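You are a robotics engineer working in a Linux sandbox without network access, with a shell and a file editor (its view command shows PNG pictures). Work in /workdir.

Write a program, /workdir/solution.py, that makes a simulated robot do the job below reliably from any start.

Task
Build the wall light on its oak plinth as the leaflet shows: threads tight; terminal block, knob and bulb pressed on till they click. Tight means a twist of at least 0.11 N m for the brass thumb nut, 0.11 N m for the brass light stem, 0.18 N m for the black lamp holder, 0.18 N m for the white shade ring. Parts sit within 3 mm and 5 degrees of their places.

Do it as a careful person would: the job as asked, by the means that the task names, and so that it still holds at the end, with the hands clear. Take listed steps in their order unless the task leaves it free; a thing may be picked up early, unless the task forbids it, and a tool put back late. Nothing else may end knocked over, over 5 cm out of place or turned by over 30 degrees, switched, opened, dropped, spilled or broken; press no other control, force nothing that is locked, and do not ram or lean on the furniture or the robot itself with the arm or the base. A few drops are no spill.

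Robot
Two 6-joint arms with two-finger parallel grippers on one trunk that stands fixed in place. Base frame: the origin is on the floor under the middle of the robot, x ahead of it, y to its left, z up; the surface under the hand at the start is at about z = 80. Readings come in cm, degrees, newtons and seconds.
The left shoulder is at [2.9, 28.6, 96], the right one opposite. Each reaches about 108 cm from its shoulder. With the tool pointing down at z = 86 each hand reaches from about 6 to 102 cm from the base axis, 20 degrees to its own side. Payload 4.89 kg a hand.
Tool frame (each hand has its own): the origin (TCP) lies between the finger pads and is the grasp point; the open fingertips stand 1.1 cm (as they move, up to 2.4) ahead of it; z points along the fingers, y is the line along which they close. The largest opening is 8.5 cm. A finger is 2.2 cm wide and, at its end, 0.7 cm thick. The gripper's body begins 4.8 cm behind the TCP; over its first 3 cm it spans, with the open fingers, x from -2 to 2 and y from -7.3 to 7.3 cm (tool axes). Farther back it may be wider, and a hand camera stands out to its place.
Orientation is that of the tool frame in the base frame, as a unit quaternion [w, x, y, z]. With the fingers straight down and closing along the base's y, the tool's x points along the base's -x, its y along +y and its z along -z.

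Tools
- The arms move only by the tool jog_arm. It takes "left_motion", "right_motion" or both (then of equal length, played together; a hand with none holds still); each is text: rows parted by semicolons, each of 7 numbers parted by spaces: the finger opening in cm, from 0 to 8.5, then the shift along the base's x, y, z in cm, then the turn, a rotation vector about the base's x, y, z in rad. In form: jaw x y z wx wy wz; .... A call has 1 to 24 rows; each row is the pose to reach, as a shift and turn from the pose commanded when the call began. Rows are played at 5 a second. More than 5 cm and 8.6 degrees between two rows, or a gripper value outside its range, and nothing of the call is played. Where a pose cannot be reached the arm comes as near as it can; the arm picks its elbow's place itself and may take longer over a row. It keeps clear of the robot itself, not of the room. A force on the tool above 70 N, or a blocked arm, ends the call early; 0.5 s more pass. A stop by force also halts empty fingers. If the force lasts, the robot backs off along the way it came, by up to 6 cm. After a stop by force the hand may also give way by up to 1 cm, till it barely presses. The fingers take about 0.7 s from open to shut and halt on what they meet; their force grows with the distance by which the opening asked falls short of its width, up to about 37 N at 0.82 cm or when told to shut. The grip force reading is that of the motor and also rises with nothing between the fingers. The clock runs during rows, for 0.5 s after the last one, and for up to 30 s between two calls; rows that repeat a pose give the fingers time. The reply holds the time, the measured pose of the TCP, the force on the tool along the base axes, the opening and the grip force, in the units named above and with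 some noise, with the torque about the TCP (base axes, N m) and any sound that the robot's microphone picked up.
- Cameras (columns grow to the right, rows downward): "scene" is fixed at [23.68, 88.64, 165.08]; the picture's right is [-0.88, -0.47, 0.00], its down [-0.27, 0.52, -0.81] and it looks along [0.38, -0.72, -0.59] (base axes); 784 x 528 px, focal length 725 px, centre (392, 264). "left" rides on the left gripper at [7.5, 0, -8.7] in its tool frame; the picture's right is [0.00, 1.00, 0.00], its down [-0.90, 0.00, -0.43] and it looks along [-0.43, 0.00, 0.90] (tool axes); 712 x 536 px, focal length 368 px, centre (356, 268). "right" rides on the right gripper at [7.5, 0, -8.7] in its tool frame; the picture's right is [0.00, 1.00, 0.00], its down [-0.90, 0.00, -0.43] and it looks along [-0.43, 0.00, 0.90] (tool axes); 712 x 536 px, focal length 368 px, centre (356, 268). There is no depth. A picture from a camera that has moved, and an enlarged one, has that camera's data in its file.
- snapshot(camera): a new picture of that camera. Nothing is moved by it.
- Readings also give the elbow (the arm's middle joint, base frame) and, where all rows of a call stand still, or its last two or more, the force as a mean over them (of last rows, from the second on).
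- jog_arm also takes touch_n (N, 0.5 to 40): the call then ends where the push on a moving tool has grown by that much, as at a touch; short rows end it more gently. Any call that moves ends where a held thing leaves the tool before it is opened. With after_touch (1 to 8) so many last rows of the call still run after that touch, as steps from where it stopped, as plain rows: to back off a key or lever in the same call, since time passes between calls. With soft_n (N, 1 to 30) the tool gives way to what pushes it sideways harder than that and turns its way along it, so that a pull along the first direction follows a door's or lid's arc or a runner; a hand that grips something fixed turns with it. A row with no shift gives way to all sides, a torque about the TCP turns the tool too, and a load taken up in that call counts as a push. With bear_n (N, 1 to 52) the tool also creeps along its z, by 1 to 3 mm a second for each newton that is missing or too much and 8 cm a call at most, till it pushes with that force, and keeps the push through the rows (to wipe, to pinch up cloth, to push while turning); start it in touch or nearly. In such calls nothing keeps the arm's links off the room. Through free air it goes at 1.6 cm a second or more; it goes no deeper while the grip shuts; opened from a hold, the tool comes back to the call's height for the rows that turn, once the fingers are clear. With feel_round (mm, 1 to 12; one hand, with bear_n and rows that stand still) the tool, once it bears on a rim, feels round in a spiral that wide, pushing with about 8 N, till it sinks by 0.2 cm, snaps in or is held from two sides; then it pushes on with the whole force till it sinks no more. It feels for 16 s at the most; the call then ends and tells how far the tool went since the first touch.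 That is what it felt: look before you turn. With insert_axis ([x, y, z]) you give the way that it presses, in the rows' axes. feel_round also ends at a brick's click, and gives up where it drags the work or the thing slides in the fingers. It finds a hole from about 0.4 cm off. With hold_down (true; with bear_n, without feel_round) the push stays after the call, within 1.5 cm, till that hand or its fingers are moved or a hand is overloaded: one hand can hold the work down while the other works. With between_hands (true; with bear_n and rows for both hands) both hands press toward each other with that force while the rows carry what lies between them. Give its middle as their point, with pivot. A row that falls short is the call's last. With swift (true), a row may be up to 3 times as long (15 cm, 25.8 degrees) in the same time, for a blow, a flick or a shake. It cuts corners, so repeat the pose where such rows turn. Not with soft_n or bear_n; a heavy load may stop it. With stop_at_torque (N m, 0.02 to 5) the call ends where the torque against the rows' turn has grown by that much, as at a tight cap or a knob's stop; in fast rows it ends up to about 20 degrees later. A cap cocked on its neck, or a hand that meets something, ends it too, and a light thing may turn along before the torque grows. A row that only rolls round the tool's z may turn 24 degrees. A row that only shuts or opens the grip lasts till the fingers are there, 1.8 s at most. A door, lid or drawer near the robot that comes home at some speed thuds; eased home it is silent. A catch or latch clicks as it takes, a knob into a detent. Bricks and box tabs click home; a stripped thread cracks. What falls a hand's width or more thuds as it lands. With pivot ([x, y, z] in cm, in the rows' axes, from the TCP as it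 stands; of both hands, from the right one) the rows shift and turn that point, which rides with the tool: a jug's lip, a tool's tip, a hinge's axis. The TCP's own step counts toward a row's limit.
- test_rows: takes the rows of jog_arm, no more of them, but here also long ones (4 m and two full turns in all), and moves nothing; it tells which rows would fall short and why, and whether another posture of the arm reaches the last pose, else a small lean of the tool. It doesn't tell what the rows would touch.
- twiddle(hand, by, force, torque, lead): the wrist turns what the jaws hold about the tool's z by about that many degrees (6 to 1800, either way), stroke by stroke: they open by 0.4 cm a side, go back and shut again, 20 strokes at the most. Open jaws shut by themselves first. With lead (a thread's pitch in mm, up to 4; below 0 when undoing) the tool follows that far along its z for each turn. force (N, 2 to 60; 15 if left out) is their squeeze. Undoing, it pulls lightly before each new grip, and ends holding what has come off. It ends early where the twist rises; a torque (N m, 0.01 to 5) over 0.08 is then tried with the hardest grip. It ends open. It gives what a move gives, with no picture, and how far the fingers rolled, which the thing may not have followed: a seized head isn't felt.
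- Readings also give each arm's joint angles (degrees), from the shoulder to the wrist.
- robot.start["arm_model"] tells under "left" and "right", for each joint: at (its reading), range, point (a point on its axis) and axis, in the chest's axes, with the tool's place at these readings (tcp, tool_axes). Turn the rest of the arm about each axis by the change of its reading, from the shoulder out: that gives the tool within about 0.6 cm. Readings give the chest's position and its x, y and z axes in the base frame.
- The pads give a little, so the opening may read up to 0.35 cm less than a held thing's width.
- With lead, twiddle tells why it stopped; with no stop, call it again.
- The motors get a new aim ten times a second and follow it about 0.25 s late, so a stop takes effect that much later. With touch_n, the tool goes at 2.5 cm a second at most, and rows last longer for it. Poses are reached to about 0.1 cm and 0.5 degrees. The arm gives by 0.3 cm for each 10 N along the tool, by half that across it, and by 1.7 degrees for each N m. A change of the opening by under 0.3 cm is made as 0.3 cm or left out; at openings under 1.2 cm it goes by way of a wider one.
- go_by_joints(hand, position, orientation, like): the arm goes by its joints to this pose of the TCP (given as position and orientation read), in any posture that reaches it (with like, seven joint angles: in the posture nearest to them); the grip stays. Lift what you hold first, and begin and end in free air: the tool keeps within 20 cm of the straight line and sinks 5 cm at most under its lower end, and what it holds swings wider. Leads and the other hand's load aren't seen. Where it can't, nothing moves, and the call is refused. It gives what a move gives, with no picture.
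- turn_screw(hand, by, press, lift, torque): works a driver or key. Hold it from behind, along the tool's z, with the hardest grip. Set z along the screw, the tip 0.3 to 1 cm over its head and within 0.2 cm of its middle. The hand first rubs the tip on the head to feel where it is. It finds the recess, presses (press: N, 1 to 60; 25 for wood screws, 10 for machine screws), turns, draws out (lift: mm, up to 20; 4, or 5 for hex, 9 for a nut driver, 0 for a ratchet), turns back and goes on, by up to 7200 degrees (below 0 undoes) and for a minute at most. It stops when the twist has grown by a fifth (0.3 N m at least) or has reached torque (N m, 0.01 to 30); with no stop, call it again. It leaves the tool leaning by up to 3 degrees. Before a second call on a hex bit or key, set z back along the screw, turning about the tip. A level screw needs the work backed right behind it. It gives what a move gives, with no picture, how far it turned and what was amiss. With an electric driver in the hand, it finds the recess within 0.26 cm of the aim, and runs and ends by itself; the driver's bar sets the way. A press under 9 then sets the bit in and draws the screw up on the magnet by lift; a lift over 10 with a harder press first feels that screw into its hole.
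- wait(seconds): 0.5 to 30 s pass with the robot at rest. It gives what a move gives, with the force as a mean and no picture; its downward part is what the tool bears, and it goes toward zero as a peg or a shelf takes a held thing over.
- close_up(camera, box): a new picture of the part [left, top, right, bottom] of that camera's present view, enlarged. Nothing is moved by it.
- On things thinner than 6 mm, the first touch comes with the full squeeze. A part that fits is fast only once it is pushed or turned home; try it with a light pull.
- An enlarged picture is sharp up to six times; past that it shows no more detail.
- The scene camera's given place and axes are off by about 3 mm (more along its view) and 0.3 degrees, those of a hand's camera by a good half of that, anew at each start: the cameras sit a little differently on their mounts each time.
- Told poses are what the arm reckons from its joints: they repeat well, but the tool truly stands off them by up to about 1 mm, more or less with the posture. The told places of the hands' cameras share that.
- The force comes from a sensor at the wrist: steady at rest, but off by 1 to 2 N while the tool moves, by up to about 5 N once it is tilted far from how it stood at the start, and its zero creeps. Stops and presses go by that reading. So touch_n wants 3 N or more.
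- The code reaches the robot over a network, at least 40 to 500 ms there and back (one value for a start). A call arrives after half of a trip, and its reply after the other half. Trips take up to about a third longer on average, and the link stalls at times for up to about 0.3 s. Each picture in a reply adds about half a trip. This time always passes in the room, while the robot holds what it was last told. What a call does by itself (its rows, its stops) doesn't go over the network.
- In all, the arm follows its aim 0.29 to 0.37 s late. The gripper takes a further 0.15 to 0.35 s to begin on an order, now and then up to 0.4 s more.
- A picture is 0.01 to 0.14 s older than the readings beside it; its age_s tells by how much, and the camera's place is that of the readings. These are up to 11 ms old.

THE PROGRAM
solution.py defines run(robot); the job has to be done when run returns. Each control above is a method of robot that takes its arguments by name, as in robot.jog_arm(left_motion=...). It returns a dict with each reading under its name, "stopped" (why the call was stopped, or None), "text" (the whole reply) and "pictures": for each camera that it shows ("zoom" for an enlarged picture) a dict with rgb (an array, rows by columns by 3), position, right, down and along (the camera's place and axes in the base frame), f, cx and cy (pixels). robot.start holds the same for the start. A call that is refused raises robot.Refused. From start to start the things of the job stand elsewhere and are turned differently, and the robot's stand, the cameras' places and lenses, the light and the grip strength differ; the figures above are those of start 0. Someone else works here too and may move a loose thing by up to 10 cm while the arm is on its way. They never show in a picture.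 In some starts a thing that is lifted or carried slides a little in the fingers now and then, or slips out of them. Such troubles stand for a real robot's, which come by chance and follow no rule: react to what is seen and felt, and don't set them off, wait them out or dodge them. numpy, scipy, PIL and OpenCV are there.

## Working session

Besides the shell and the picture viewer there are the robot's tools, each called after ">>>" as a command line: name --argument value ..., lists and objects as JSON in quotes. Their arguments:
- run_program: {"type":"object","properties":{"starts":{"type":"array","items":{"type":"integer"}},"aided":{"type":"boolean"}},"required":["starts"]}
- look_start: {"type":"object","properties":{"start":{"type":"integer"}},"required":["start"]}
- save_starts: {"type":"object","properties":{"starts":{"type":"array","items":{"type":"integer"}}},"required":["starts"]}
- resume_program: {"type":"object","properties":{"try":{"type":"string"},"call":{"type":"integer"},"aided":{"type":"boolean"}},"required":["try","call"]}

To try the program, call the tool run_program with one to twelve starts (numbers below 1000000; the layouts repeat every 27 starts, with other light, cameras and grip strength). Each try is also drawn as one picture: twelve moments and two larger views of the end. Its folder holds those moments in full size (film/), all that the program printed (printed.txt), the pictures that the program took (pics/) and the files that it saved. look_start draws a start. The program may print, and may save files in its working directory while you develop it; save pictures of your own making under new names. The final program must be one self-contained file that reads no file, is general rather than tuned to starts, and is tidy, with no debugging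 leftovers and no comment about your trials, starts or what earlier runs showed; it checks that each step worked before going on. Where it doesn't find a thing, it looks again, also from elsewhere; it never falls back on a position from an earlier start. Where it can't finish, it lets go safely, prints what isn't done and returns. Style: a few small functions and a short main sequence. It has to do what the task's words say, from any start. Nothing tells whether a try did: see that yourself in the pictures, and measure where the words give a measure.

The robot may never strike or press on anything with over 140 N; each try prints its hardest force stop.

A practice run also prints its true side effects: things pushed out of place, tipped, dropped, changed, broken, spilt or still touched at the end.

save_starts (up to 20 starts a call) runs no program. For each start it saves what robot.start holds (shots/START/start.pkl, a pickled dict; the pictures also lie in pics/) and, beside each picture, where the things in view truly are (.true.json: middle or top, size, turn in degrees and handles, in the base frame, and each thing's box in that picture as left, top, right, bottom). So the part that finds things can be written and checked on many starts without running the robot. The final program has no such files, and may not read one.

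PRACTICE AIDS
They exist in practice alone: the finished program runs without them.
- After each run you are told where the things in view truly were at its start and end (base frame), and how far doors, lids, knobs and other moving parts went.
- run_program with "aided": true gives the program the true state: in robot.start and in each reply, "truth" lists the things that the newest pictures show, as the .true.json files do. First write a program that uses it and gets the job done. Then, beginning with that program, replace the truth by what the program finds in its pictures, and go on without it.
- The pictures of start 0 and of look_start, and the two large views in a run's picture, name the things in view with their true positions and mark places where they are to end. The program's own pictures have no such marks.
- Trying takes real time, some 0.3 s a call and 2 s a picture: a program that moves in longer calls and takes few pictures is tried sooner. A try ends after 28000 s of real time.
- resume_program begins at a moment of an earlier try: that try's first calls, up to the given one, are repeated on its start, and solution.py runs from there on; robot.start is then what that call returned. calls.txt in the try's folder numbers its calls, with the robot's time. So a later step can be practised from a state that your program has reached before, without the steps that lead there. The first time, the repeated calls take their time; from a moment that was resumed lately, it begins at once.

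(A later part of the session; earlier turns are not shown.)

```bash
cd /workdir; cat dev/p5_*.py dev/p6_*.py
```

```text
from p4_hand import *
# ---------------------------------------------------------------- reading wide pictures

CELL = 0.25
GROUND = np.stack(np.meshgrid(np.arange(32, 104, CELL), np.arange(-64, 64, CELL), [TABLE + 1.8], indexing="ij"), -1)[:, :, 0]

# How each thing stands out from its surroundings: its colours (brightness, redness, yellowness), radius, hole and length.
Patch = namedtuple("Patch", "colours radius hole length", defaults=(0, 0))
BRASS, BLACK, WHITE = [(-0.6, 0.1, 0.6), (0, 0.3, 0.7)], [(-0.5, -0.05, -0.08)], [(0.25, 0, -0.03)]
PATCHES = dict(plinth=Patch([(0, 0.3, 0.45)], 8.5), rose=Patch(BRASS, 5.5), shade=Patch([(-0.5, -0.6, 0)], 7), cup=Patch(BRASS, 2.2),
               stem=Patch(BRASS, 0.9, length=4.4), holder=Patch(BLACK, 1.9), bulb=Patch(WHITE, 2.2), ring=Patch(WHITE, 2.1, hole=1.5),
               knob=Patch(BLACK, 1.4), nut=Patch(BRASS, 0.9), block=Patch([(0.2, 0.5, 0.5), (0.4, 0.05, 0.05)], 0.9, length=1.2))


def contrast_filters(patch):
    """Filters that set a patch against its rim, one for each way that it may point."""
    x, y = np.mgrid[-48:49, -48:49] * CELL
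    for t in np.arange(12 if patch.length else 1) * np.pi / 12:
        distance = np.hypot(np.maximum(abs(x * np.cos(t) + y * np.sin(t)) - patch.length / 2, 0), y * np.cos(t) - x * np.sin(t))
        inner = (distance >= patch.hole) & (distance <= patch.radius)
        outer = ~inner & (distance < 1.3 * patch.radius + 0.6)
        yield inner / inner.sum() - outer / outer.sum()


def spots(views, name):
    """Places where a patch of the thing's colour and size stands out, with how clearly, the clearest first."""
    patch, total, weights = PATCHES[name], 0, 0.2
    colours, width = np.array(patch.colours), 2 * patch.radius + patch.length / 2
    for view in views:
        seen = ndimage.binary_erosion(view.shows(GROUND[::4, ::4]), border_value=1)
        weight = np.kron(seen, np.ones((4, 4))) * unit(view.eye - GROUND)[..., 2] ** 6
        flat = np.clip((view.sample(view.project(GROUND)[0], 0.8) - [4.3, 0, 0]) * 80 + 128, 0, 255).astype(np.uint8)
        contrast = (flat.astype(np.float32) - cv2.medianBlur(flat, int(min(2.5 * width, 30) / CELL) | 1)) / 80
        along = contrast @ unit(colours).T
        aside = np.sqrt(np.maximum((contrast ** 2).sum(2, keepdims=True) - along ** 2, 0))
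        likeness = np.maximum((along - 0.7 * aside) / np.linalg.norm(colours, axis=1), 0).max(2)
        total, weights = total + weight * np.tanh(likeness), weights + weight
    clarity = np.max([cv2.filter2D(total / weights, -1, kernel) for kernel in contrast_filters(patch)], 0)
    peaks = (clarity == ndimage.maximum_filter(clarity, int(width / CELL))) & (clarity > 0.1)
    return sorted(zip(GROUND[peaks], clarity[peaks]), key=lambda spot: -spot[1])


def rough_match(views, name, place):
    """The thing's pose at a spot, from the nearest wide views."""
    around = place + 2 * np.array([X, -X, Y, -Y])
    views = sorted(views, key=lambda view: np.linalg.norm(view.eye - place) - 10 * view.shows(around).sum())[:4]
    tilts = dict(plinth=[0], rose=[0], shade=[0], bulb=[0, 70], stem=[0, 90], holder=[0, 90], block=[0, 25, 90]).get(name, [0, 20])
    span = 1.4 + SHAPES[name].size / 15
    return identify(views, name, place + 0.15 * SHAPES[name].high[2] * Z, span, tilts, rivals=2, finest=0.25, wobble=0.08)


def raised_points(left, right):
    """Points that stand above the table, from two pictures taken a sideways step apart."""
    lens, pad = np.array([[left.f, 0, left.centre[0]], [0, left.f, left.centre[1]], [0, 0, 1]]), 176
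    aligned = cv2.warpPerspective(right.rgb, lens @ (inv(left.camera) @ right.camera)[:3, :3] @ inv(lens), left.rgb.shape[1::-1])
    pair = [np.pad((255 * (rgb / 255) ** 0.6).astype(np.uint8), ((0, 0), (pad, 0), (0, 0))) for rgb in (left.rgb, aligned)]
    matcher = cv2.StereoSGBM_create(16, pad - 16, 5, 400, 2400, 1, 31, 12, 150, 1, cv2.STEREO_SGBM_MODE_SGBM_3WAY)
    shift = matcher.compute(*pair)[:, pad:] / 16
    texture = abs(cv2.Sobel(cv2.GaussianBlur(pair[0][:, pad:], (0, 0), 1.2), cv2.CV_32F, 1, 0)).max(2)
    v, u = np.nonzero((shift > 16) & (texture > 10))
    depth = left.f * np.linalg.norm(right.eye - left.eye) / shift[v, u]
    points = carry(left.camera, np.column_stack([u, v, np.ones(len(u))]) @ inv(lens).T * depth[:, None])
    low = abs(points[:, 2] - TABLE) < 1.5
    points = points[points[:, 2] > np.median(np.r_[points[low, 2], TABLE]) + 1.5]
    for view, (a, b) in itertools.product((left, right), SIGNS):
        points = points[view.shows(points + 0.6 * (a * view.camera[:3, 0] + b * view.camera[:3, 1]))]
    return points


def solid_points(points):
    """One point for each half centimetre of the larger clusters; stray points are left out."""
    cells = np.floor(points - points.min(0)).astype(int)
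    counts = np.zeros(cells.max(0) + 1, int)
    np.add.at(counts, tuple(cells.T), 1)
    clusters = ndimage.label(counts > 3, np.ones((3, 3, 3)))[0]
    cluster = clusters[tuple(cells.T)]
    points = points[(cluster > 0) & (np.bincount(clusters.ravel())[cluster] > 9)]
    return points[np.unique(np.round(points * 2), axis=0, return_index=True)[1]]
from p5_find import *
# ---------------------------------------------------------------- the bench, and moving over it

HIT = 1000


class Bench:
    """What is known of the work: the lamp's frame, the parts built and loose, and points on everything else."""

    def __init__(self, robot):
        self.hands = [Hand(robot, "left"), Hand(robot, "right")]
        self.lamp, self.built, self.loose, self.clutter, self.misses = None, [], {}, np.zeros((0, 3)), []

    def set_lamp(self, frame):
        self.lamp = shifted(frame, (TABLE + PLINTH_TOP - frame[2, 3]) * Z)

    def place(self, label):
        return self.lamp @ pose(PLACES[label])

    def on_place(self, label, frame):
        """Whether a part at this pose has gone on its place, if not yet all the way."""
        part, (x, y, height) = PARTS[kind(label)], (inv(self.place(label)) @ frame)[:3, 3]
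        return np.hypot(x, y) < 0.8 and -1 < height < part.rest + 0.4 * (part.entry - part.rest)

    def caught(self, label, frame):
        """Whether a thread or a catch may hold a part at this pose, so that it must not be lifted."""
        return (PARTS[kind(label)].pitch or PARTS[kind(label)].clicks) and self.on_place(label, frame)

    def things(self, *but):
        fixed = [] if self.lamp is None else ["board", "plinth", "bracket", "shaft", *self.built]
        frames = {label: self.place(label) for label in fixed} | self.loose
        return [(SHAPES[kind(label)], frame) for label, frame in frames.items() if label not in but]

    def obstacles(self, *but):
        return cKDTree(np.vstack([self.clutter] + [carry(frame, shape.skin) for shape, frame in self.things(*but)]), balanced_tree=False)


def room(obstacles, middles, radii):
    """The free space around each ball."""
    return np.minimum(obstacles.query(middles, eps=0.1, distance_upper_bound=9)[0], middles[:, 2] - TABLE) - radii


def crowding(obstacles, hand, tool, gap, loaded=False, fingers=1.5):
    """How hemmed in the hand is at a pose: 0 in the open, over HIT where it would hit something."""
    middles, radii = hand.balls(tool, gap)
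    if loaded:
        skin = SHAPES[kind(hand.held)].skin
        skin = carry(tool @ inv(hand.grasp.hold), skin[::len(skin) // 100])
        middles, radii = np.vstack([middles, skin]), np.r_[radii, np.full(len(skin), 0.2)]
    free = room(obstacles, middles, radii)
    tight = np.maximum(1 - free / np.where(radii < 1, fingers, 2.5), 0)
    return 3 * tight.max() ** 2 + (tight ** 2).sum() / 10 + HIT * (free.min() < 0.02)


def travel(bench, hand, goal, jaw=None):
    """Takes the hand to the goal by a way that is clear and no higher than it has to be."""
    obstacles, gap = bench.obstacles(), max(hand.gap, jaw or 0)

    def cost(*points):
        way = [tool for a, b in zip(points, points[1:]) for tool in hand.line(a, b, 2)]
        return sum(0.2 + crowding(obstacles, hand, tool, gap, hand.held) + max(0, TABLE + 9 - tool[2, 3]) / 20 for tool in way[:-1])

    def way_up(tool, height):
        starts = [tool], [tool, shifted(tool, -12 * X)], [tool, hand.leaned(tool @ pose(-12 * Z))]
        ways = [[*start, hand.leaned(shifted(start[-1], max(height - start[-1][2, 3], 0) * Z))] for start in starts]
        return ways[0] if cost(*ways[0]) < 20 else min(ways, key=lambda way: cost(*way))

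    low = max(hand.aim[2, 3], goal[2, 3])
    ways = [[hand.aim, goal]] + [way_up(hand.aim, low + rise) + way_up(goal, low + rise)[::-1] for rise in (0, 2, 5, 9, 14, 20, 28)]
    for best, way in sorted(((cost(*way), way) for way in ways), key=lambda option: option[0]):
        poses = [tool for a, b in zip(way, way[1:]) if not np.allclose(a, b) for tool in hand.line(a, b) + [b]] + [goal]
        if hand.can_play(poses, jaw or hand.jaw):
            if hand.play(poses, jaw, **(dict(touch_n=5) if best > HIT else {})):
                return
            raise Mishap("the arm was stopped on its way")
    raise Mishap("the arm has no way there")


def take_turn(bench, hand):
    """Sends the other hand to its rest."""
    for other in bench.hands:
        if other is not hand and apart(other.pose, other.rest)[0] > 3:
            travel(bench, other, other.rest, OPEN)


# ---------------------------------------------------------------- looking

STATIONS = (62, 34, 0, -28), (54, 22, 140, 25), (78, 12, 140, 25), (78, 42, 140, 25)  # the camera's x and y, the tool's yaw and tilt


def note_part(bench, label, views):
    """Notes the likeliest place of a loose part in wide views; tells whether there was one."""
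    name, best = kind(label), 0.05
    others = [carry(frame, shape.skin)[:, :2] for shape, frame in bench.things(label, "board")]
    taken, found = cKDTree(np.vstack(others)), None
    for place, clarity in spots(views, name):
        clarity *= 0.4 ** sum(missed == name and np.linalg.norm((at - place)[:2]) < 2.5 for missed, at in bench.misses)
        clarity /= 1 + (np.linalg.norm(place - bench.lamp[:3, 3]) / 50) ** 8
        if 0.6 * clarity > best and taken.query(place[:2])[0] > 0.4 and place[0] < bench.lamp[0, 3] + 15:
            match = rough_match(views, name, place)
            if clarity * match.score > best and carry(match.pose, SHAPES[name].skin)[:, 2].min() < TABLE + 2:
                best, found = clarity * match.score, match.pose
    if found is not None:
        bench.loose[label] = found
    return found is not None


def note_lamp(bench, views):
    match = max((rough_match(views, "plinth", place) for place, _ in spots(views, "plinth")[:3]), key=merit, default=None)
    if match is None or match.score < 0.2:
        raise Mishap("the plinth is not in sight")
    bench.set_lamp(match.pose)


def note_scene(bench, views):
    """Notes the lamp, the loose parts and the clutter from pairs of wide views."""
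    if bench.lamp is None:
        note_lamp(bench, views)
    bench.loose = {}
    for name, label in itertools.product(PATCHES, STEPS):
        if kind(label) == name and label not in bench.built:
            note_part(bench, label, views)
    points = np.vstack([raised_points(*pair) for pair in zip(views[::2], views[1::2])])
    off_board = (abs(carry(inv(bench.lamp), points) - SHAPES["board"].middle)[:, :2] > [32, 15]).any(1)
    bench.clutter = np.zeros((0, 3))
    points = solid_points(points[off_board & (bench.obstacles().query(points, distance_upper_bound=2)[0] > 1)])
    unseen = np.mgrid[18:19, -70:70:2, -3:32:2].reshape(3, -1).T + bench.lamp[:3, 3]
    bench.clutter = np.vstack([points, unseen])


def survey(bench):
    """Photographs the whole bench from above with both hands."""
    views = []
    for hand in bench.hands:
        take_turn(bench, hand)
        for (x, y, yaw, tilt), side in itertools.product(STATIONS, (-3, 3)):
            camera = pose((x, y * hand.sign, TABLE + 48)) @ turn(Z, yaw * hand.sign) @ turn(Y, tilt) @ DOWN
            travel(bench, hand, camera @ pose((-7.5, side, 8.7)), OPEN)
            views.append(hand.snapshot())
    note_scene(bench, views)


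def nearest_hand(bench, point):
    return max(bench.hands, key=lambda hand: hand.slack(pose(point) @ DOWN))


def viewpoints(bench, hand, label, middle, radius):
    """Two tool poses, a sideways step apart, from which a ball of this radius is well seen."""
    obstacles, screens, options = bench.obstacles(label), bench.things(label, "board", "bracket", "shaft"), []
    marks = middle + 0.6 * radius * np.array([X, -X, Y, -Y, 0 * Z])
    turn_round = 130 * sum(missed == kind(label) for missed, _ in bench.misses)
    for yaw, tilt, extra in itertools.product(range(0, 360, 30), (0, 20, 45), (0, 5)):
        distance = radius + 3.5 + extra
        tool = pose(middle) @ turn(Z, yaw) @ turn(Y, tilt) @ DOWN @ pose((0.4 * distance - 4, 0, -distance))
        pair = [hand.leaned(tool @ pose((0, side, 0))) for side in (-2.7, 2.7)]
        if hand.reaches(*pair):
            wish = 1 - np.cos(np.radians(yaw - turn_round))
            options.append((hand.effort(tool) / 2 + wish + tilt / 20 + extra / 4, pair))
    best, choice = 100, None
    for cost, pair in sorted(options, key=lambda option: option[0]):
        if cost < best:
            cost += sum(crowding(obstacles, hand, tool, OPEN) + 8 * (1 - hand.view(hand.whole, tool).behind(screens).shows(marks).mean()) for tool in pair)
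            best, choice = min((best, choice), (cost, pair), key=lambda option: option[0])
    if choice is None:
        raise Mishap("there is no room to look at it")
    return choice


def examine(bench, hand, label):
    """Measures a loose part's pose from close by."""
    name, shape = kind(label), SHAPES[kind(label)]
    middle, views = carry(bench.loose[label], shape.middle), []
    radius = np.linalg.norm(shape.skin - shape.middle, axis=1).max()
    take_turn(bench, hand)
    for tool in viewpoints(bench, hand, label, middle, radius):
        travel(bench, hand, tool, OPEN)
        outline = middle + (radius + 1.3) * np.array([X, -X, Y, -Y]) @ (hand.pose @ hand.mount)[:3, :3].T
        views.append(hand.close_up(outline).behind(bench.things(label, "board")))
    tilts = dict(rose=[0, 12], shade=[0, 12], block=[0, 17, 34, 90, 180], bulb=[0, 55, 67, 80]).get(name, range(0, 181, 15))
    match = identify(views, name, middle, 1.5 if name == "stem" else 1.1, tilts, greed=1 if name == "bulb" else 0.4)
    if match.score < 0.36:
        bench.misses.append((name, middle))
        raise Mishap("it is not where it was seen")
    bench.loose[label] = settle(views, name, match.pose)


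def find_again(bench, label):
    """Looks for a part at its place if it was left there, else around where it was last, and failing that all over the bench."""
    if label in bench.loose:
        if bench.on_place(label, bench.loose[label]):
            with contextlib.suppress(Mishap):
                return examine(bench, nearest_hand(bench, bench.loose[label][:3, 3]), label)
        middle = np.r_[bench.loose[label][:2, 3], TABLE + 2]
        hand, views = nearest_hand(bench, middle), []
        take_turn(bench, hand)
        for tool in viewpoints(bench, hand, label, middle, 20):
            travel(bench, hand, tool, OPEN)
            views.append(hand.snapshot().behind(bench.things(label, "board")))
        if note_part(bench, label, views):
            return
    survey(bench)
    if label not in bench.loose:
        raise Mishap("it is not in sight")
```

```bash
cd /workdir; cat dev/p7_*.py dev/p8_*.py
```

```text
from p6_bench import *
# ---------------------------------------------------------------- gripping and setting down

# hold: the tool's pose in the part's frame; incline: the tool's tilt against the part's axis, positive with the camera up.
Grasp = namedtuple("Grasp", "hold width incline shallow")
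SQUARE, SIDEWAYS = (0, -10, 10, -20, 20), (-25, 30, 45, 62, 70, 80, 90, 100, 115, 135, -45, -72, -90, -115, -135)


def grasps(name, incline):
    """The grasps of a part at one incline, from all round its axis."""
    part = PARTS[name]
    places = [(part.tips + 1.1 * np.sin(np.radians(abs(incline))), 0)]
    if incline in SIDEWAYS:
        places = itertools.product(part.sides, (part.depth, part.depth - 0.3))
    for (height, depth), spin in itertools.product(places, range(0, 360, 90 if name == "block" else 15)):
        width = 3.0 if name == "block" and spin % 180 else part.width
        tips = turn(Z, spin) @ pose(height * Z)
        if name == "shade":
            tips = tips @ pose(7 * Y) @ turn(X, -RIM_FLARE) @ turn(Z, 180 * (spin % 30 > 0))
        if name == "stem" and abs(incline) == 90 and height == part.sides[1]:
            tips, width = turn(Z, spin) @ pose(SHAPES[name].middle) @ turn(X, 90), SHAPES[name].high[2]
        yield Grasp(tips @ turn(Y, incline) @ DOWN @ pose((depth - fingertip(width)) * Z), width, incline, incline in SIDEWAYS and depth < part.depth)


def way_back(name, grasp):
    """The step along the tool that takes the fingertips clear of the part."""
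    skin = carry(inv(grasp.hold), SHAPES[name].skin)
    return pose((skin[:, 2].min() - fingertip(grasp.width) - 1.5) * Z)


def hover_height(label):
    base = PARTS[kind(label)].base
    return PLACES[base][2] + SHAPES[base].high[2] + 1 - PLACES[label][2]


def seat_turns(bench, hand, label, grasp):
    """The turns about its axis in which the hand can bring a part down on its place."""
    place = bench.place(label)
    return [turn(Z, spin) for spin in range(0, 360, 180 if kind(label) in KEYED else 15)
            if hand.reaches(*[shifted(place, up * Z) @ turn(Z, spin) @ grasp.hold for up in (0, hover_height(label))])]


def fitters(bench, label):
    """The hands, each with an incline, that can fit a part: square on if any can, else leaning."""
    name = kind(label)
    able = [[(hand, incline) for hand in bench.hands if seat_turns(bench, hand, label, next(grasps(name, incline)))]
            for incline in ((0, -10, -25) if name == "bulb" else (0, -10))]
    return sum(able, []) if name == "bulb" else able[0] or able[1]


def free_places(bench, hand, obstacles):
    """The three most open places on the bare table in front of the board."""
    places = [bench.lamp[:3, 3] * [1, 0.5, 0] + [x, y, TABLE] for x in (-23, -29) for y in range(-24, 25, 6)]
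    return sorted(places, key=lambda place: abs(place[1] - hand.aim[1, 3] / 4) / 20 - min(obstacles.query(place)[0], 9))[:3]


def landing(bench, hand, name, grasp, obstacles):
    """The tool pose that stands a part up on a free place, or failing that lays it there with its top toward the robot."""
    up, shape = unit(grasp.hold[:3, 2] * [-1, -1, 0]), SHAPES[name]
    lying = pose(axes=[-Z, np.cross(Z, up), up]) @ pose(-shape.middle)
    for attitude, spins in [(pose(), range(0, 360, 20))] + [(lying, range(-45, 46, 15))] * (grasp.incline in SIDEWAYS):
        attitude = shifted(attitude, -carry(attitude, shape.skin)[:, 2].min() * Z)
        tools = [pose(place) @ turn(Z, spin) @ attitude @ grasp.hold for place in free_places(bench, hand, obstacles) for spin in spins]
        for tool in sorted(filter(hand.reaches, tools), key=hand.effort)[::3]:
            if crowding(obstacles, hand, tool, grasp.width + 1.6, fingers=0.5) < 6:
                return tool
    return None


def best_grasp(bench, label):
    """The best way to take a loose part: the hand, the grasp, the opening, and whether it serves to fit the part."""
    name, frame, obstacles, fitting = kind(label), bench.loose[label], bench.obstacles(label), fitters(bench, label)
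    options, best, choice = [], 60, None
    for incline in SQUARE + SIDEWAYS:
        for grasp, hand in itertools.product(grasps(name, incline), bench.hands):
            tool = frame @ grasp.hold
            if tool[2, 2] < -0.2 and hand.reaches(tool):
                direct = (hand, incline) in fitting and grasp.width == PARTS[name].width
                cost = hand.effort(tool) + angle(tool[:3, 2], -Z) / 30 + min(abs(incline), 70) / 15 + 7 * (not direct)
                options.append((cost + 2 * grasp.shallow, hand, grasp, direct))
    for cost, hand, grasp, direct in sorted(options, key=lambda option: option[0]):
        tool, back = frame @ grasp.hold, way_back(name, grasp)
        if cost < best and hand.reaches(tool @ back) and crowding(obstacles, hand, tool, grasp.width) < HIT:
            cost, opening = min((cost + 1 / margin + crowding(obstacles, hand, tool, grasp.width + margin, fingers=0.8)
                                 + crowding(obstacles, hand, tool @ back, grasp.width + margin) / 2, grasp.width + margin) for margin in (1.6, 0.8))
            if cost < best and not direct:
                down = landing(bench, hand, name, grasp, obstacles)
                cost += 100 if down is None else angle((down @ inv(grasp.hold))[:3, 2], Z) / 9
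            if cost < best:
                best, choice = cost, (hand, grasp, opening, direct)
    if choice is None:
        raise Mishap("there is no room to grip it")
    return choice


def picker(bench, label):
    """The hand that will likely fetch a part: one that reaches it, and if possible can fit it."""
    fitting, above = [hand for hand, _ in fitters(bench, label)], pose(bench.loose[label][:3, 3] + 6 * Z) @ DOWN
    return min(bench.hands, key=lambda hand: 3 * max(0, 1 - hand.slack(above)) - hand.slack(above) / 50 + 8 * (hand not in fitting))


def pick(bench, label):
    """Takes up a loose part; returns the hand, and whether the part can be fitted as it is held."""
    hand, grasp, opening, direct = best_grasp(bench, label)
    tool, back = bench.loose[label] @ grasp.hold, way_back(kind(label), grasp)
    take_turn(bench, hand)
    travel(bench, hand, tool @ back, opening)
    if hand.move(tool, step=0.5, settle=1, touch_n=6):
        hand.grasp = grasp
        hand.grip(0)
        if abs(hand.gap + 0.1 - grasp.width) < 0.3 and not hand.empty():
            hand.held = label
            if bench.caught(label, bench.loose.pop(label)):
                return hand, True
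            hand.move(hand.leaned(shifted(tool @ back, Z)), step=1.5)
            return hand, direct
        hand.grip(opening)
    hand.move(tool @ back, step=2)
    raise Mishap("the fingers did not find it")


def check_hold(hand, view):
    """Corrects the grasp from a picture of the part between the fingers."""
    name, shape = kind(hand.held), SHAPES[kind(hand.held)]
    lever = carry(hand.part(), shape.middle) - carry(hand.pose, 1.5 * Z)
    steady, slid = (fit([view], shape, hand.part(), freedom(shift, swing, hand.pose[:3, :3], lever), reach, 0.06)
                    for shift, swing, reach in (((0.08, 0.02, 0.06), (0.3, 1, 0.7), 0.25), ((0.5, 0.04, 0.5), (5 if name == "shade" else 1, 12, 3), 0.8)))
    match = slid if slid.score > 1.15 * steady.score else steady
    if match.score < 0.25:
        raise Mishap("it sits askew in the fingers")
    hand.grasp = hand.grasp._replace(hold=inv(match.pose) @ hand.pose)


def look_at_held(hand):
    return hand.close_up(carry(hand.part(), corners(SHAPES[kind(hand.held)], 0.8)))


def let_go(bench, hand):
    """Opens the fingers and draws them straight back."""
    label, hand.held = hand.held, None
    bench.loose[label] = hand.part()
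    hand.grip(hand.grasp.width + 1)
    hand.move(hand.leaned(hand.aim @ way_back(kind(label), hand.grasp)), step=1.5)


def set_down(bench, hand):
    """Puts the held part on the bare table."""
    tool = landing(bench, hand, kind(hand.held), hand.grasp, bench.obstacles())
    if tool is None:
        raise Mishap("there is no room to set it down")
    frame = tool @ inv(hand.grasp.hold)
    travel(bench, hand, shifted(tool, 2 * Z))
    with contextlib.suppress(Mishap):
        check_hold(hand, look_at_held(hand))
    hand.move(shifted(frame @ hand.grasp.hold, 0.8 * Z), step=0.5, touch_n=4)
    hand.move(shifted(frame @ hand.grasp.hold, -0.8 * Z), step=0.15, settle=0, touch_n=3)
    let_go(bench, hand)


def fetch(bench, label):
    """Gets a part into a hand that can fit it, standing it up or handing it over on the table if need be."""
    for _ in range(5):
        examine(bench, picker(bench, label), label)
        hand, direct = pick(bench, label)
        if direct:
            return hand
        set_down(bench, hand)
    raise Mishap("it does not stay standing")
from p7_handle import *
# ---------------------------------------------------------------- fitting parts to the lamp


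def height_over(bench, hand):
    return hand.part()[2, 3] - bench.place(hand.held)[2, 3]


def aim_at_place(bench, hand):
    """Looks at the part's place and at the part in the fingers; returns the tool pose that joins them."""
    label, obstacles = hand.held, bench.obstacles()
    base = PARTS[kind(label)].base
    shape, screens = SHAPES[base], bench.things(base, "board", "plinth")

    def seated(spin):
        return bench.place(label) @ spin @ hand.grasp.hold

    def hidden(tool):
        view = hand.view(hand.whole, tool).behind(screens + [(SHAPES[kind(label)], tool @ inv(hand.grasp.hold))])
        points = view.edges(shape, bench.place(base))[0]
        return 1 - view.shows(points[points[:, 2] > points[:, 2].max() - 4]).mean()

    spin = min(seat_turns(bench, hand, label, hand.grasp), default=None,
               key=lambda spin: hand.effort(seated(spin)) + crowding(obstacles, hand, seated(spin), hand.gap + 1) - min(hand.slack(seated(spin)), 3) / 3)
    if spin is None:
        raise Mishap("its place is out of reach as it is held")
    hover = shifted(seated(spin), hover_height(label) * Z)
    asides = [hand.leaned(shifted(hover @ pose((-x, y, 0)), 2 * Z)) for x in (4.5, 8) for y in (0, -5, 5, -10, 10)]
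    travel(bench, hand, min(asides, key=lambda tool: 10 * hidden(tool) + apart(tool, hover)[0] / 4 + crowding(obstacles, hand, tool, hand.gap, True)))
    first = hand.close_up(carry(bench.place(base), corners(shape, 0.5))).behind(screens + [(SHAPES[kind(label)], hand.part())])
    travel(bench, hand, hover)
    second = look_at_held(hand)
    check_hold(hand, second)
    views = [first, second.behind(screens + [(SHAPES[kind(label)], hand.part())])]
    match = fit(views, shape, bench.place(base), freedom((0.3, 0.3, 0.07), (0, 0, 1 * (base in KEYED))), 0.6, 0.08)
    if match.score < 0.25:
        raise Mishap("its place is not where it was")
    bench.set_lamp(match.pose @ inv(pose(PLACES[base])))
    return seated(spin)


def bear_down(hand, force, **options):
    """Pushes down with a force; tells whether the tool sank."""
    before = hand.pose[2, 3]
    hand.play([hand.aim] * 5, bear_n=force, insert_axis=[0, 0, -1], **options)
    return hand.pose[2, 3] < before - 0.06


def lower(bench, hand, goal):
    """Lets the part down by touch, and feels round for its place if it comes to rest too high."""
    part, hover = PARTS[kind(hand.held)], hover_height(hand.held)
    hand.aim = hand.pose
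    hand.move(shifted(goal, hover * Z))
    heights = np.r_[np.arange(hover, part.entry + 0.3, -0.5), np.arange(part.entry + 0.2, part.rest - 0.5, -0.2)]
    hand.play([shifted(goal, height * Z) for height in heights], touch_n=3)
    for _ in range(4):
        if not bear_down(hand, 4) or height_over(bench, hand) < part.rest + 0.1:
            break
    if not bench.on_place(hand.held, hand.part()):
        bear_down(hand, 8, feel_round=3)


def press(hand):
    """Pushes the part home; tells whether it clicked."""
    for force in (20, 24, 28, 32):
        if hand.clicked != hand.held:
            bear_down(hand, force)
    return hand.clicked == hand.held


def seat(bench, hand):
    """Puts the held part on its place, and clicks it home if it is of that kind."""
    for _ in range(3):
        if not bench.on_place(hand.held, hand.part()):
            lower(bench, hand, aim_at_place(bench, hand))
        if bench.on_place(hand.held, hand.part()) and (not PARTS[kind(hand.held)].clicks or press(hand)):
            return
        hand.move(shifted(hand.aim, (hover_height(hand.held) - height_over(bench, hand)) * Z), step=1)
    raise Mishap("it does not go on its place")


def wind(hand, degrees, pitch, **options):
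    """Turns the tool clockwise about the part's axis, sinking by the pitch for each turn."""
    square = angle(hand.aim[:3, 2], -Z) < 2
    steps = np.ones(int(abs(degrees) / (23 if square else 8)) + 3)
    steps[[0, -1]], steps[[1, -2]] = 0.35, 0.7
    axis, about = hand.aim[:3, 2] if square else -Z, hand.part()[:3, 3]
    return hand.play([shifted(turned(hand.aim, about, axis, a), -pitch * a / 360 * Z) for a in np.cumsum(steps) / steps.sum() * degrees], **options)


def stroke_range(hand, frame, grasp):
    """The first tool pose of the longest clockwise stroke about a part's axis, and the stroke's length."""
    zero = hand.roll(frame @ grasp.hold)
    tools = [frame @ turn(Z, zero - roll) @ grasp.hold for roll in range(-ROLL, ROLL + 1, 5)]
    stroke = max((list(run) for free, run in itertools.groupby(tools, lambda tool: hand.slack(tool) > 0.3) if free), key=len)
    return stroke[0], 5 * (len(stroke) - 1)


def regrip(bench, hand):
    """Opens, goes back round the part and shuts again; returns the stroke now open and the twist read while free."""
    label, name = hand.held, kind(hand.held)
    grasp = next(grasps(name, hand.grasp.incline))
    frame = shifted(bench.place(label), np.clip(height_over(bench, hand), 0, PARTS[name].rest) * Z)
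    start, stroke = stroke_range(hand, frame, grasp)
    hand.held = None
    hand.grip(grasp.width + 0.8)
    wind(hand, hand.roll(start) - hand.roll(hand.aim), 0)
    hand.move(start)
    hand.held, hand.grasp, idle = label, grasp, hand.twist
    hand.grip(0)
    return stroke, idle


def tighten(bench, hand):
    """Creeps on while reading the twist; tells whether it rose well past what is asked."""
    need, twists = PARTS[kind(hand.held)].torque, []
    stroke, idle = regrip(bench, hand)
    for _ in range(min(stroke // 5, 24)):
        wind(hand, 5, 0)
        twists.append(hand.twist - idle)
        if twists[-1] > 1.75 * need or sum(twist > 1.15 * need for twist in twists) > 6:
            return True
        if len(twists) > 8 and max(twists[-3:]) < 0.05:
            break
    return False


def screw(bench, hand):
    """Runs the part down its thread, stroke by stroke, and tightens it."""
    part, done = PARTS[kind(hand.held)], 0
    start, stroke = stroke_range(hand, bench.place(hand.held), hand.grasp)
    stroke -= hand.roll(hand.aim) - hand.roll(start)
    while done < 360 * (part.rest / part.pitch + 4):
        if stroke > 10 and not wind(hand, stroke, part.pitch, stop_at_torque=0.08) and tighten(bench, hand):
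            return
        done += max(stroke, 10)
        stroke = regrip(bench, hand)[0]
    raise Mishap("it does not come tight")


def verify(bench, hand, label):
    """Checks by sight that the part sits at its place, with a second look from elsewhere if in doubt."""
    shape, place = SHAPES[kind(label)], bench.place(label)

    def sits(frame):
        return apart(frame, place)[0] < 0.45 and abs(frame[2, 3] - place[2, 3]) < 0.3 and angle(frame[:3, 2], Z) < 5

    view = hand.close_up(carry(place, corners(shape, 0.6))).behind(bench.things(label, "board", "plinth", "bracket", "shaft", "holder", "stem"))
    match = fit([view], shape, place, freedom((0.07, 0.07, 0.3), (2, 2, 2 * (label in KEYED))), 0.5)
    if match.score < 0.25 or not sits(match.pose):
        examine(bench, hand, label)
        if not sits(bench.loose[label]):
            raise Mishap("it does not sit right")


# ---------------------------------------------------------------- the job


def install(bench, label):
    hand = fetch(bench, label)
    seat(bench, hand)
    if PARTS[kind(label)].pitch:
        screw(bench, hand)
    let_go(bench, hand)
    verify(bench, hand, label)
    del bench.loose[label]
    bench.built.append(label)


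def free_hands(bench):
    """Leaves both hands empty after a mishap."""
    for hand in bench.hands:
        if hand.held and (hand.empty() or bench.on_place(hand.held, hand.part())):
            let_go(bench, hand)
        elif hand.held:
            set_down(bench, hand)


def complete(bench, label):
    """Does one step, starting it afresh after each mishap; tells whether it is done."""
    for attempt in range(8):
        try:
            if attempt or label not in bench.loose:
                free_hands(bench)
                find_again(bench, label)
            install(bench, label)
            return True
        except Mishap as mishap:
            print(f"{label}: {mishap}")
    return False


def run(robot):
    bench = Bench(robot)
    for hand in bench.hands:
        hand.calibrate()
    done = all(complete(bench, label) for label in STEPS)
    with contextlib.suppress(Mishap):
        free_hands(bench)
        take_turn(bench, None)
    print("The wall light is built." if done else "Not done: " + ", ".join(label for label in STEPS if label not in bench.built))
```

```bash
cd /workdir; cat dev/tail.py dev/build.py dev/lg.py dev/ed.py dev/t_plan.py
```

```text
# ================================================================ development logging
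import pickle, time, traceback, os


class Rec:
    def __init__(s, robot):
        s._r, s.start, s.Refused, s.n, s.clock, s.t0 = robot, robot.start, robot.Refused, 0, 0, time.time()
        s.f = open('log.txt', 'w')

    def __getattr__(s, name):
        f = getattr(s._r, name)

        def call(**k):
            t = time.time(); rep = f(**k); s.n += 1; s.clock = rep.get('clock', s.clock)
            for side in ('left', 'right'):
                if side + '_motion' in k and name == 'jog_arm':
                    rows = k[side + '_motion'].split(';'); o = {a: b for a, b in k.items() if 'motion' not in a}
                    w, *q = rep[side + '_orientation']; R = Rotation.from_quat([*q, w]).as_matrix()
                    extra = ' '.join(l for l in rep['text'].split('\n') if not any(l.startswith(p) for p in ('clock', 'left_', 'right_', 'chest')))
                    s.f.write('  #%d t%.0f (%.0fs) %s n%d [%s] %s -> p%s tilt%.1f j6 %.0f gap%.2f g%.0f F%s M%s %s %s\n' % (
                        s.n, s.clock, time.time() - t, side[0], len(rows), ' '.join('%.2f' % float(v) for v in rows[-1].split()), o or '', rep[side + '_position'], angle(R[:, 2], -Z),
                        rep[side + '_joint angles'][-1], rep[side + '_finger_gap'], rep[side + '_grasp_force'], rep[side + '_wrist_force'], rep[side + '_moment'], rep['stopped'] or '', extra[:300]))
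            if name == 'test_rows' and 'short' in rep['text']: s.f.write('#%d t%.0f r0 TEST %s\n' % (s.n, s.clock, rep['text'][:200].replace('\n', ' ')))
            s.f.flush()
            return rep
        return call


G = dict(rec=None, depth=0, k=0, bench=None)


def say(*a):
    r = G['rec']; line = '#%d t%.0f r%.0f ' % (r.n, r.clock, time.time() - r.t0) + ' '.join(str(x) for x in a)
    r.f.write(line + '\n'); r.f.flush()


def fmt(T):
    return 'p%s tilt %.1f dir %.0f yaw %.1f' % (T[:3, 3].round(2), angle(T[:3, 2], Z), heading(T[:3, 2]), heading(T[:3, 0]))


def shape_name(shape):
    return next((n for n, s in SHAPES.items() if s is shape), None)


def overlay(v, shape, frames, text, size=420):
    im = (255 * (v.rgb[:, :, ::-1] / 255.) ** .75).astype(np.uint8).copy(); px = []
    for T in frames:
        p = v.edges(shape, T)[0]; px.append(v.project(p[v.shows(p)])[0])
    a = v.project(carry(frames[-1], corners(shape)))[0]
    a = np.clip(a, -100, 800); c = (a.min(0) + a.max(0)) / 2; h = np.ptp(a, axis=0).max() * .6 + 4; s = size / (2 * h); o = c - h
    im = cv2.warpAffine(im, np.array([[s, 0, -o[0] * s], [0, s, -o[1] * s]]), (size, size), flags=cv2.INTER_CUBIC)
    for k, q in enumerate(px):
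        for x, y in (q - o) * s:
            cv2.circle(im, (int(round(x * 16)), int(round(y * 16))), 16, (255, 0, 255) if k == len(px) - 1 else (255, 255, 0), -1, cv2.LINE_AA, 4)
    cv2.putText(im, text, (4, 18), 0, .55, (0, 0, 0), 3); cv2.putText(im, text, (4, 18), 0, .55, (0, 255, 255), 1)
    return im


def pack(v):
    return v.rgb, v.camera, v.f, v.centre, [(shape_name(s) or float(s.solids[1].high[1] * -2 + 0.1), T) for s, T in v.screens]


def dump(tag, views, shape, match, args):
    name = shape_name(shape) or 'pads'; G['k'] += 1; os.makedirs('ov', exist_ok=True)
    stem = 'ov/%03d_%04d_%s_%s' % (G['k'], G['rec'].n, tag, name)
    cv2.imwrite(stem + '.jpg', np.hstack([overlay(v, shape, [match.pose], '%d %s %s %.2f' % (G['rec'].n, tag, name, match.score)) for v in views[:2]]))
    pickle.dump(([pack(v) for v in views], name, args, tuple(match)), open(stem + '.pkl', 'wb'))
    return stem


def wrap_fit(f):
    def g(views, shape, guess, *a, **k):
        m = f(views, shape, guess, *a, **k)
        if not G['depth']:
            import sys
            tag = sys._getframe(1).f_code.co_name
            tag = sys._getframe(2).f_code.co_name if tag.startswith('<') else tag
            dump(tag, views, shape, m, (guess, a, k))
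            say('fit', G['k'], tag, shape_name(shape), 'score %.2f len %.1f' % m[1:], fmt(m.pose), 'moved', (m.pose[:3, 3] - guess[:3, 3]).round(2), '%.1f deg' % apart(guess, m.pose)[1])
        return m
    return g


def wrap_identify(f):
    def g(views, name, *a, **k):
        G['depth'] += 1
        try: m = f(views, name, *a, **k)
        finally: G['depth'] -= 1
        if views[0].f > 400 or not k:
            dump('identify', views, SHAPES[name], m, (a, k)); say('identify', G['k'], name, 'score %.2f len %.1f' % m[1:], fmt(m.pose), 'mid', carry(m.pose, SHAPES[name].middle).round(2))
        return m
    return g


def wrap_log(f):
    def g(*a, **k):
        b = next((x for x in a if isinstance(x, Bench)), None)
        if b is not None: G['bench'] = b
        say('>', f.__name__, *[x.side if isinstance(x, Hand) else x for x in a if isinstance(x, (Hand, str))])
        if f.__name__ == 'complete': save_state(b)
        if f.__name__ == 'note_scene': pickle.dump([pack(v) for v in a[1]], open('survey%d.pkl' % G['rec'].n, 'wb'))
        if f.__name__ == 'note_part' and len(a[2]) == 2: pickle.dump([pack(v) for v in a[2]], open('again%d.pkl' % G['rec'].n, 'wb'))
        try: r = f(*a, **k)
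        except Mishap as e:
            say('!', f.__name__, e); raise
        if f.__name__ == 'note_scene':
            say('lamp', fmt(b.lamp), 'clutter', len(b.clutter))
            for l, T in b.loose.items(): say('  ', l, fmt(T), 'mid', carry(T, SHAPES[kind(l)].middle).round(1))
        if f.__name__ == 'best_grasp': say('grasp', r[0].side, 'incline', r[1].incline, 'width', r[1].width, 'shallow', r[1].shallow, 'open', r[2], 'direct', r[3])
        if f.__name__ == 'examine': say('seen', fmt(b.loose[a[2]]))
        if f.__name__ in ('lower', 'press', 'tighten'):
            h = next(x for x in a if isinstance(x, Hand)); say('<', f.__name__, r, 'height %.2f' % height_over(G['bench'], h), 'off', (inv(G['bench'].place(h.held)) @ h.part())[:2, 3].round(2))
        return r
    return g


def save_state(b):
    pickle.dump((b.lamp, b.built, b.loose, b.clutter, b.misses, [h.mount for h in b.hands]), open('state%04d.pkl' % G['rec'].n, 'wb'))


fit, identify = wrap_fit(fit), wrap_identify(identify)
for _n in 'complete survey note_scene find_again examine best_grasp pick set_down aim_at_place lower press screw tighten let_go verify free_hands'.split():
    globals()[_n] = wrap_log(globals()[_n])
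_run = run


def run(robot):
    G['rec'] = Rec(robot)
    try: _run(G['rec'])
    except Exception:
        say(traceback.format_exc()); print(traceback.format_exc()[-1500:])
    say('end')
import sys,re,glob
src=''
for f in sorted(glob.glob('/workdir/dev/p[0-9]_*.py')):
    t=re.sub(r'^from p\d_\w+ import \*\n','',open(f).read(),flags=re.M)
    src+=('\n\n' if src else '')+t
if len(sys.argv)>1:
    src+='\n\n'+open('/workdir/dev/tail.py').read()
    for extra in sys.argv[2:]: src+='\n\n'+open('/workdir/dev/'+extra).read()
open('/workdir/solution.py','w').write(src);compile(src,'solution.py','exec');print(src.count('\n'),'lines')
import sys,re,glob,os
# lg.py RUN  -> compact summary per start;  lg.py RUN START from to -> log lines
def clean(l):
    l=re.sub(r"(The |the )?(left|right)?[^|]*joints allow a turn.*","",l) if 0 else l
    l=re.sub(r"np\.float64\(([-\d.e]+)\)",r"\1",l)
    return l
if len(sys.argv)==2:
    for d in sorted(glob.glob('/workdir/runs/%s_*'%sys.argv[1])):
        s=int(d.split('start')[1]);L=open(d+'/log.txt').read().split('\n');o=[]
        for l in L:
            m=re.match(r'#(\d+) t(\d+) r(\d+) (.*)',l)
            if not m:
                if re.search('left the tool|crack|thud|blocked|above 70|too high',l): o.append('[%s]'%' '.join([l.split()[0]]+re.findall(r'left the tool|crack|thud|blocked|above 70|too high',l)))
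                continue
            n,t,r,x=m.groups()
            if x.startswith('> complete'): o.append('\n   %s #%s t%s:'%(x.split()[2],n,t))
            elif x.startswith('! ') and not o[-1].endswith(x.split(' ',2)[2]+'!'): o.append('#%s %s!'%(n,x[2:]))
            elif x.startswith('grasp'): w=x.split();o.append('%s%s%s'%(w[1][0].upper(),w[3],'' if w[-1]=='True' else '*'))
            elif x.startswith('< lower'): o.append('h'+x.split()[4]+x[x.index('['):].replace(' ',',').replace(',,',',').replace('[,','['))
            elif x.startswith('< tighten'): o.append('T'+x.split()[2][0]+x.split()[4])
            elif x.startswith('< press'): o.append('P'+x.split()[2][0]+x.split()[4])
            elif x.startswith('TEST'): o.append('TEST#'+n)
            elif x.startswith('> survey') and int(n)>3: o.append('SURVEY')
            elif x.startswith('identify') and int(n)>3: o.append('id'+x.split()[4])
            elif x.startswith('fit') and x.split()[2] in('aim_at_place','verify'): o.append(x.split()[2][0]+x.split()[5]+(x[x.index('moved')+6:x.rindex(']')+1].replace(' ',',').replace(',,',',').replace(',,',',').replace('[,','[') if x.split()[2][0]=='a' else '/'+x[x.index('moved')+6:x.rindex(']')].split()[-1]))
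            elif x.startswith('end') or 'Traceback' in x: o.append('\n   %s #%s t%s r%s'%(x[:9],n,t,r))
        print(s,'(layout %d)'%(s%27),' '.join(o))
else:
    d=glob.glob('/workdir/runs/%s_start%s'%(sys.argv[1],sys.argv[2]))[0];a,b=int(sys.argv[3]),int(sys.argv[4])
    for l in open(d+'/log.txt'):
        m=re.match(r'\s*#(\d+) ',l)
        if m and a<=int(m.group(1))<=b and (len(sys.argv)<6 or l[0]=='#'):
            l=re.sub(r"; the commanded pose is now the measured one","",l.rstrip());l=re.sub(r"[Tt]he \w+ (arm|hand)?'?s? ?joints allow a turn.*|[^ ]* ?joints allow a turn.*","",l)
            print(re.sub(r"'insert_axis': \[0, 0, -1\]|', '|'|\(\d+s\) ","",l)[:260])
def sub(f,a,b,n=1):
    import glob
    f=glob.glob('/workdir/dev/%s*.py'%f)[0]
    s=open(f).read(); assert s.count(a)>=1,(f,a); open(f,'w').write(s.replace(a,b) if n==0 else s.replace(a,b,n))
def redef(f,name,text):
    """replace a top-level function (or insert before another with name='<other')"""
    import glob,re
    f=glob.glob('/workdir/dev/%s*.py'%f)[0];s=open(f).read();ins=name[0]=='<';name=name.lstrip('<')
    m=re.search(r'^def %s\(.*?(?=^\S|\Z)'%name,s,flags=re.M|re.S);assert m,name
    body=text.strip('\n')+'\n' if text else '';tail='\n\n' if text and (m.end()<len(s) or ins) else ''
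    open(f,'w').write(s[:m.start()]+body+tail+s[m.start() if ins else m.end():])
from sv import *
def true_scene(s):
    b=Bench(Dummy());px,py=PL[str(s%27)];b.lamp=pose((px,py+2.5,83.1))@turn(Z,90)
    lamp,_,cl=pickle.load(open('/tmp/scene110.pkl','rb'));cl=carry(b.lamp@inv(lamp),cl);b.clutter=cl[(cl[:,0]>px-14)|(cl[:,2]>86)]
    for n,c,y,t in parts(s):
        l=n if n!='nut' else 'nut1' if 'nut1' not in b.loose else 'nut2'
        T=pose(c)@turn(Z,y)@turn(X,t)@pose(-SHAPES[n].middle)
        if t>4 and n not in KEYED: T=T@turn(Z,heading(T[2]))
        b.loose[l]=T
    k=cKDTree(np.vstack([carry(f,SHAPES[kind(l)].skin) for l,f in b.loose.items()]));b.clutter=b.clutter[k.query(b.clutter)[0]>1]
    return b
if __name__=='__main__':
  for s in [int(a) for a in sys.argv[1:]]:
    b=true_scene(s);t=time.time();o=[]
    for l in STEPS:
        if l not in b.loose: continue
        h=picker(b,l)
        for x in b.hands: x.aim=x.rest
        h.aim=pose(b.loose[l][:3,3]+6*Z)@DOWN
        try:
            h,g,op,d=best_grasp(b,l);m=''
            if not d: m='*' if angle((landing(b,h,kind(l),g,b.obstacles(l))@inv(g.hold))[:3,2],Z)<5 else '**'
            if g.incline or m: o.append('%s:%s%d%s%s t%.0f h%.1f m%.1f'%(l,h.side[0],g.incline,m,'s'*g.shallow,angle((b.loose[l]@g.hold)[:3,2],-Z),carry(g.hold,fingertip(g.width)*Z)[2],op-g.width))
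        except Mishap: o.append(l+':NONE')
        del b.loose[l];b.built.append(l)
    print(s,PL[str(s)],'%.0fs'%(time.time()-t),' '.join(o),flush=True)
```

```bash
cd /workdir/dev; cat t_scene2.py sv.py ld.py; ls ../runs/016_start171 | head -30; cat plinths.json
```

```text
from ld import *
import p3_vision,p6_bench
from sv import parts,Dummy,PL
pw=float(sys.argv[1])
p6_bench.merit=p3_vision.merit=lambda m:(m.score-.15)*m.length**pw
for d in sorted(glob.glob('/workdir/runs/015_*')):
    s=int(d.split('start')[1]);tr=parts(s);out=[]
    vs=[unpack(v) for v in pickle.load(open(glob.glob(d+'/survey*.pkl')[0],'rb'))]
    b=Bench(Dummy());t0=time.time();note_scene(b,vs)
    e=b.lamp[:2,3]-PL[str(s%27)]-np.array([0,2.5])
    for l in STEPS:
        name=kind(l)
        if l not in b.loose: out.append('MISSING '+l);continue
        T=b.loose[l];mid=carry(T,(SHAPES[name].low+SHAPES[name].high)/2);t=min((t for t in tr if t[0]==name),key=lambda t:np.linalg.norm(t[1]-mid))
        d_=mid-t[1];tilt=angle(T[:3,2],Z)
        if np.linalg.norm(d_)>.6 or abs(tilt-t[3])>20: out.append('%s e%s tilt %.0f/%d'%(name,d_.round(1),tilt,t[3]))
    print(s,'%.0fs'%(time.time()-t0),'lamp',e.round(2),'%.1f'%heading(b.lamp[:3,0]),'; '.join(out),flush=True)
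from p8_fit import *
from dbg import draw,fmt
import pickle,json,glob,time,sys
STARTS=[108,109,110,111,113,114,116,117,120,122,123,130]
PL=json.load(open('/workdir/dev/plinths.json'));PL['19']=[86,-5]
def old_survey(s):
    return [View(rgb,cam,f,c-.5,[(finger_screen(round(gap,1)),tool)]) for rgb,cam,f,c,tool,gap in pickle.load(open('/workdir/runs/013_start%d/survey.pkl'%s,'rb'))]
NAMES={'brass cover rose':'rose','brass gallery cup':'cup','green enamel shade':'shade','lever terminal block':'block','brass thumb nut':'nut','black dimmer knob':'knob','brass light stem':'stem','black lamp holder':'holder','white shade ring':'ring','opal globe bulb':'bulb'}
def parts(s):
    out=[]
    for f in sorted(glob.glob('/workdir/shots/%d/pics/*.true.json'%(s%27))):
        for t in json.load(open(f))['things']:
            if t['name'] in NAMES and not any(np.allclose(t['centre'],o[1],atol=.3) for o in out): out.append((NAMES[t['name']],np.array(t['centre']),t['yaw'],t['tilt']))
    return out
class Dummy:
    def __init__(s,n=0): s.start=pickle.load(open('/workdir/shots/%d/start.pkl'%n,'rb'))
def hmap(P,res=.2):
    H=np.full((int(80/res),int(150/res)),np.nan)
    i=((112-P[:,0])/res).astype(int);j=((75-P[:,1])/res).astype(int);k=(i>=0)&(i<H.shape[0])&(j>=0)&(j<H.shape[1])
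    o=np.argsort(P[k,2]);H[i[k][o],j[k][o]]=P[k,2][o]
    H=cv2.dilate(np.nan_to_num(H).astype(np.float32),np.ones((2,2)))
    im=cv2.applyColorMap(np.clip(np.sqrt(np.clip(H-79.7,0,30)/30)*255,0,255).astype(np.uint8),cv2.COLORMAP_TURBO);im[H==0]=0
    return im
from p8_fit import *
import pickle,glob,sys,time,re
from mont import mont
def unpack(p):
    rgb,cam,f,c,scr=p
    return View(rgb,cam,f,c,[(SHAPES[n] if isinstance(n,str) else finger_screen(round(n,1)),T) for n,T in scr])
def load(f):
    vs,name,args,m=pickle.load(open(f,'rb'));return [unpack(v) for v in vs],name,args,Match(*m)
src=open('/workdir/dev/tail.py').read();exec(src[src.index('def fmt'):src.index('def pack')])
calls.txt
film
film.png
log.txt
ov
pics
printed.txt
solution.py
state0002.pkl
state0056.pkl
state0082.pkl
state0155.pkl
state0232.pkl
state0251.pkl
survey36.pkl
{"0": [81.0, -10.0], "1": [81.0, -5.0], "2": [81.0, 0.0], "3": [86.0, 5.0], "4": [81.0, -10.0], "5": [81.0, 5.0], "6": [86.0, 5.0], "7": [76.0, -10.0], "8": [86.0, -10.0], "9": [86.0, 10.0], "10": [81.0, 0.0], "11": [81.0, 10.0], "12": [81.0, -10.0], "13": [81.0, 5.0], "14": [86.0, -5.0], "15": [81.0, 10.0], "16": [76.0, 0.0], "17": [86.0, 5.0], "18": [86.0, 0.0], "20": [81.0, -5.0], "21": [76.0, 5.0], "22": [86.0, 5.0], "23": [81.0, 0.0], "24": [81.0, 0.0], "25": [86.0, 5.0], "26": [81.0, 0.0]}
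```

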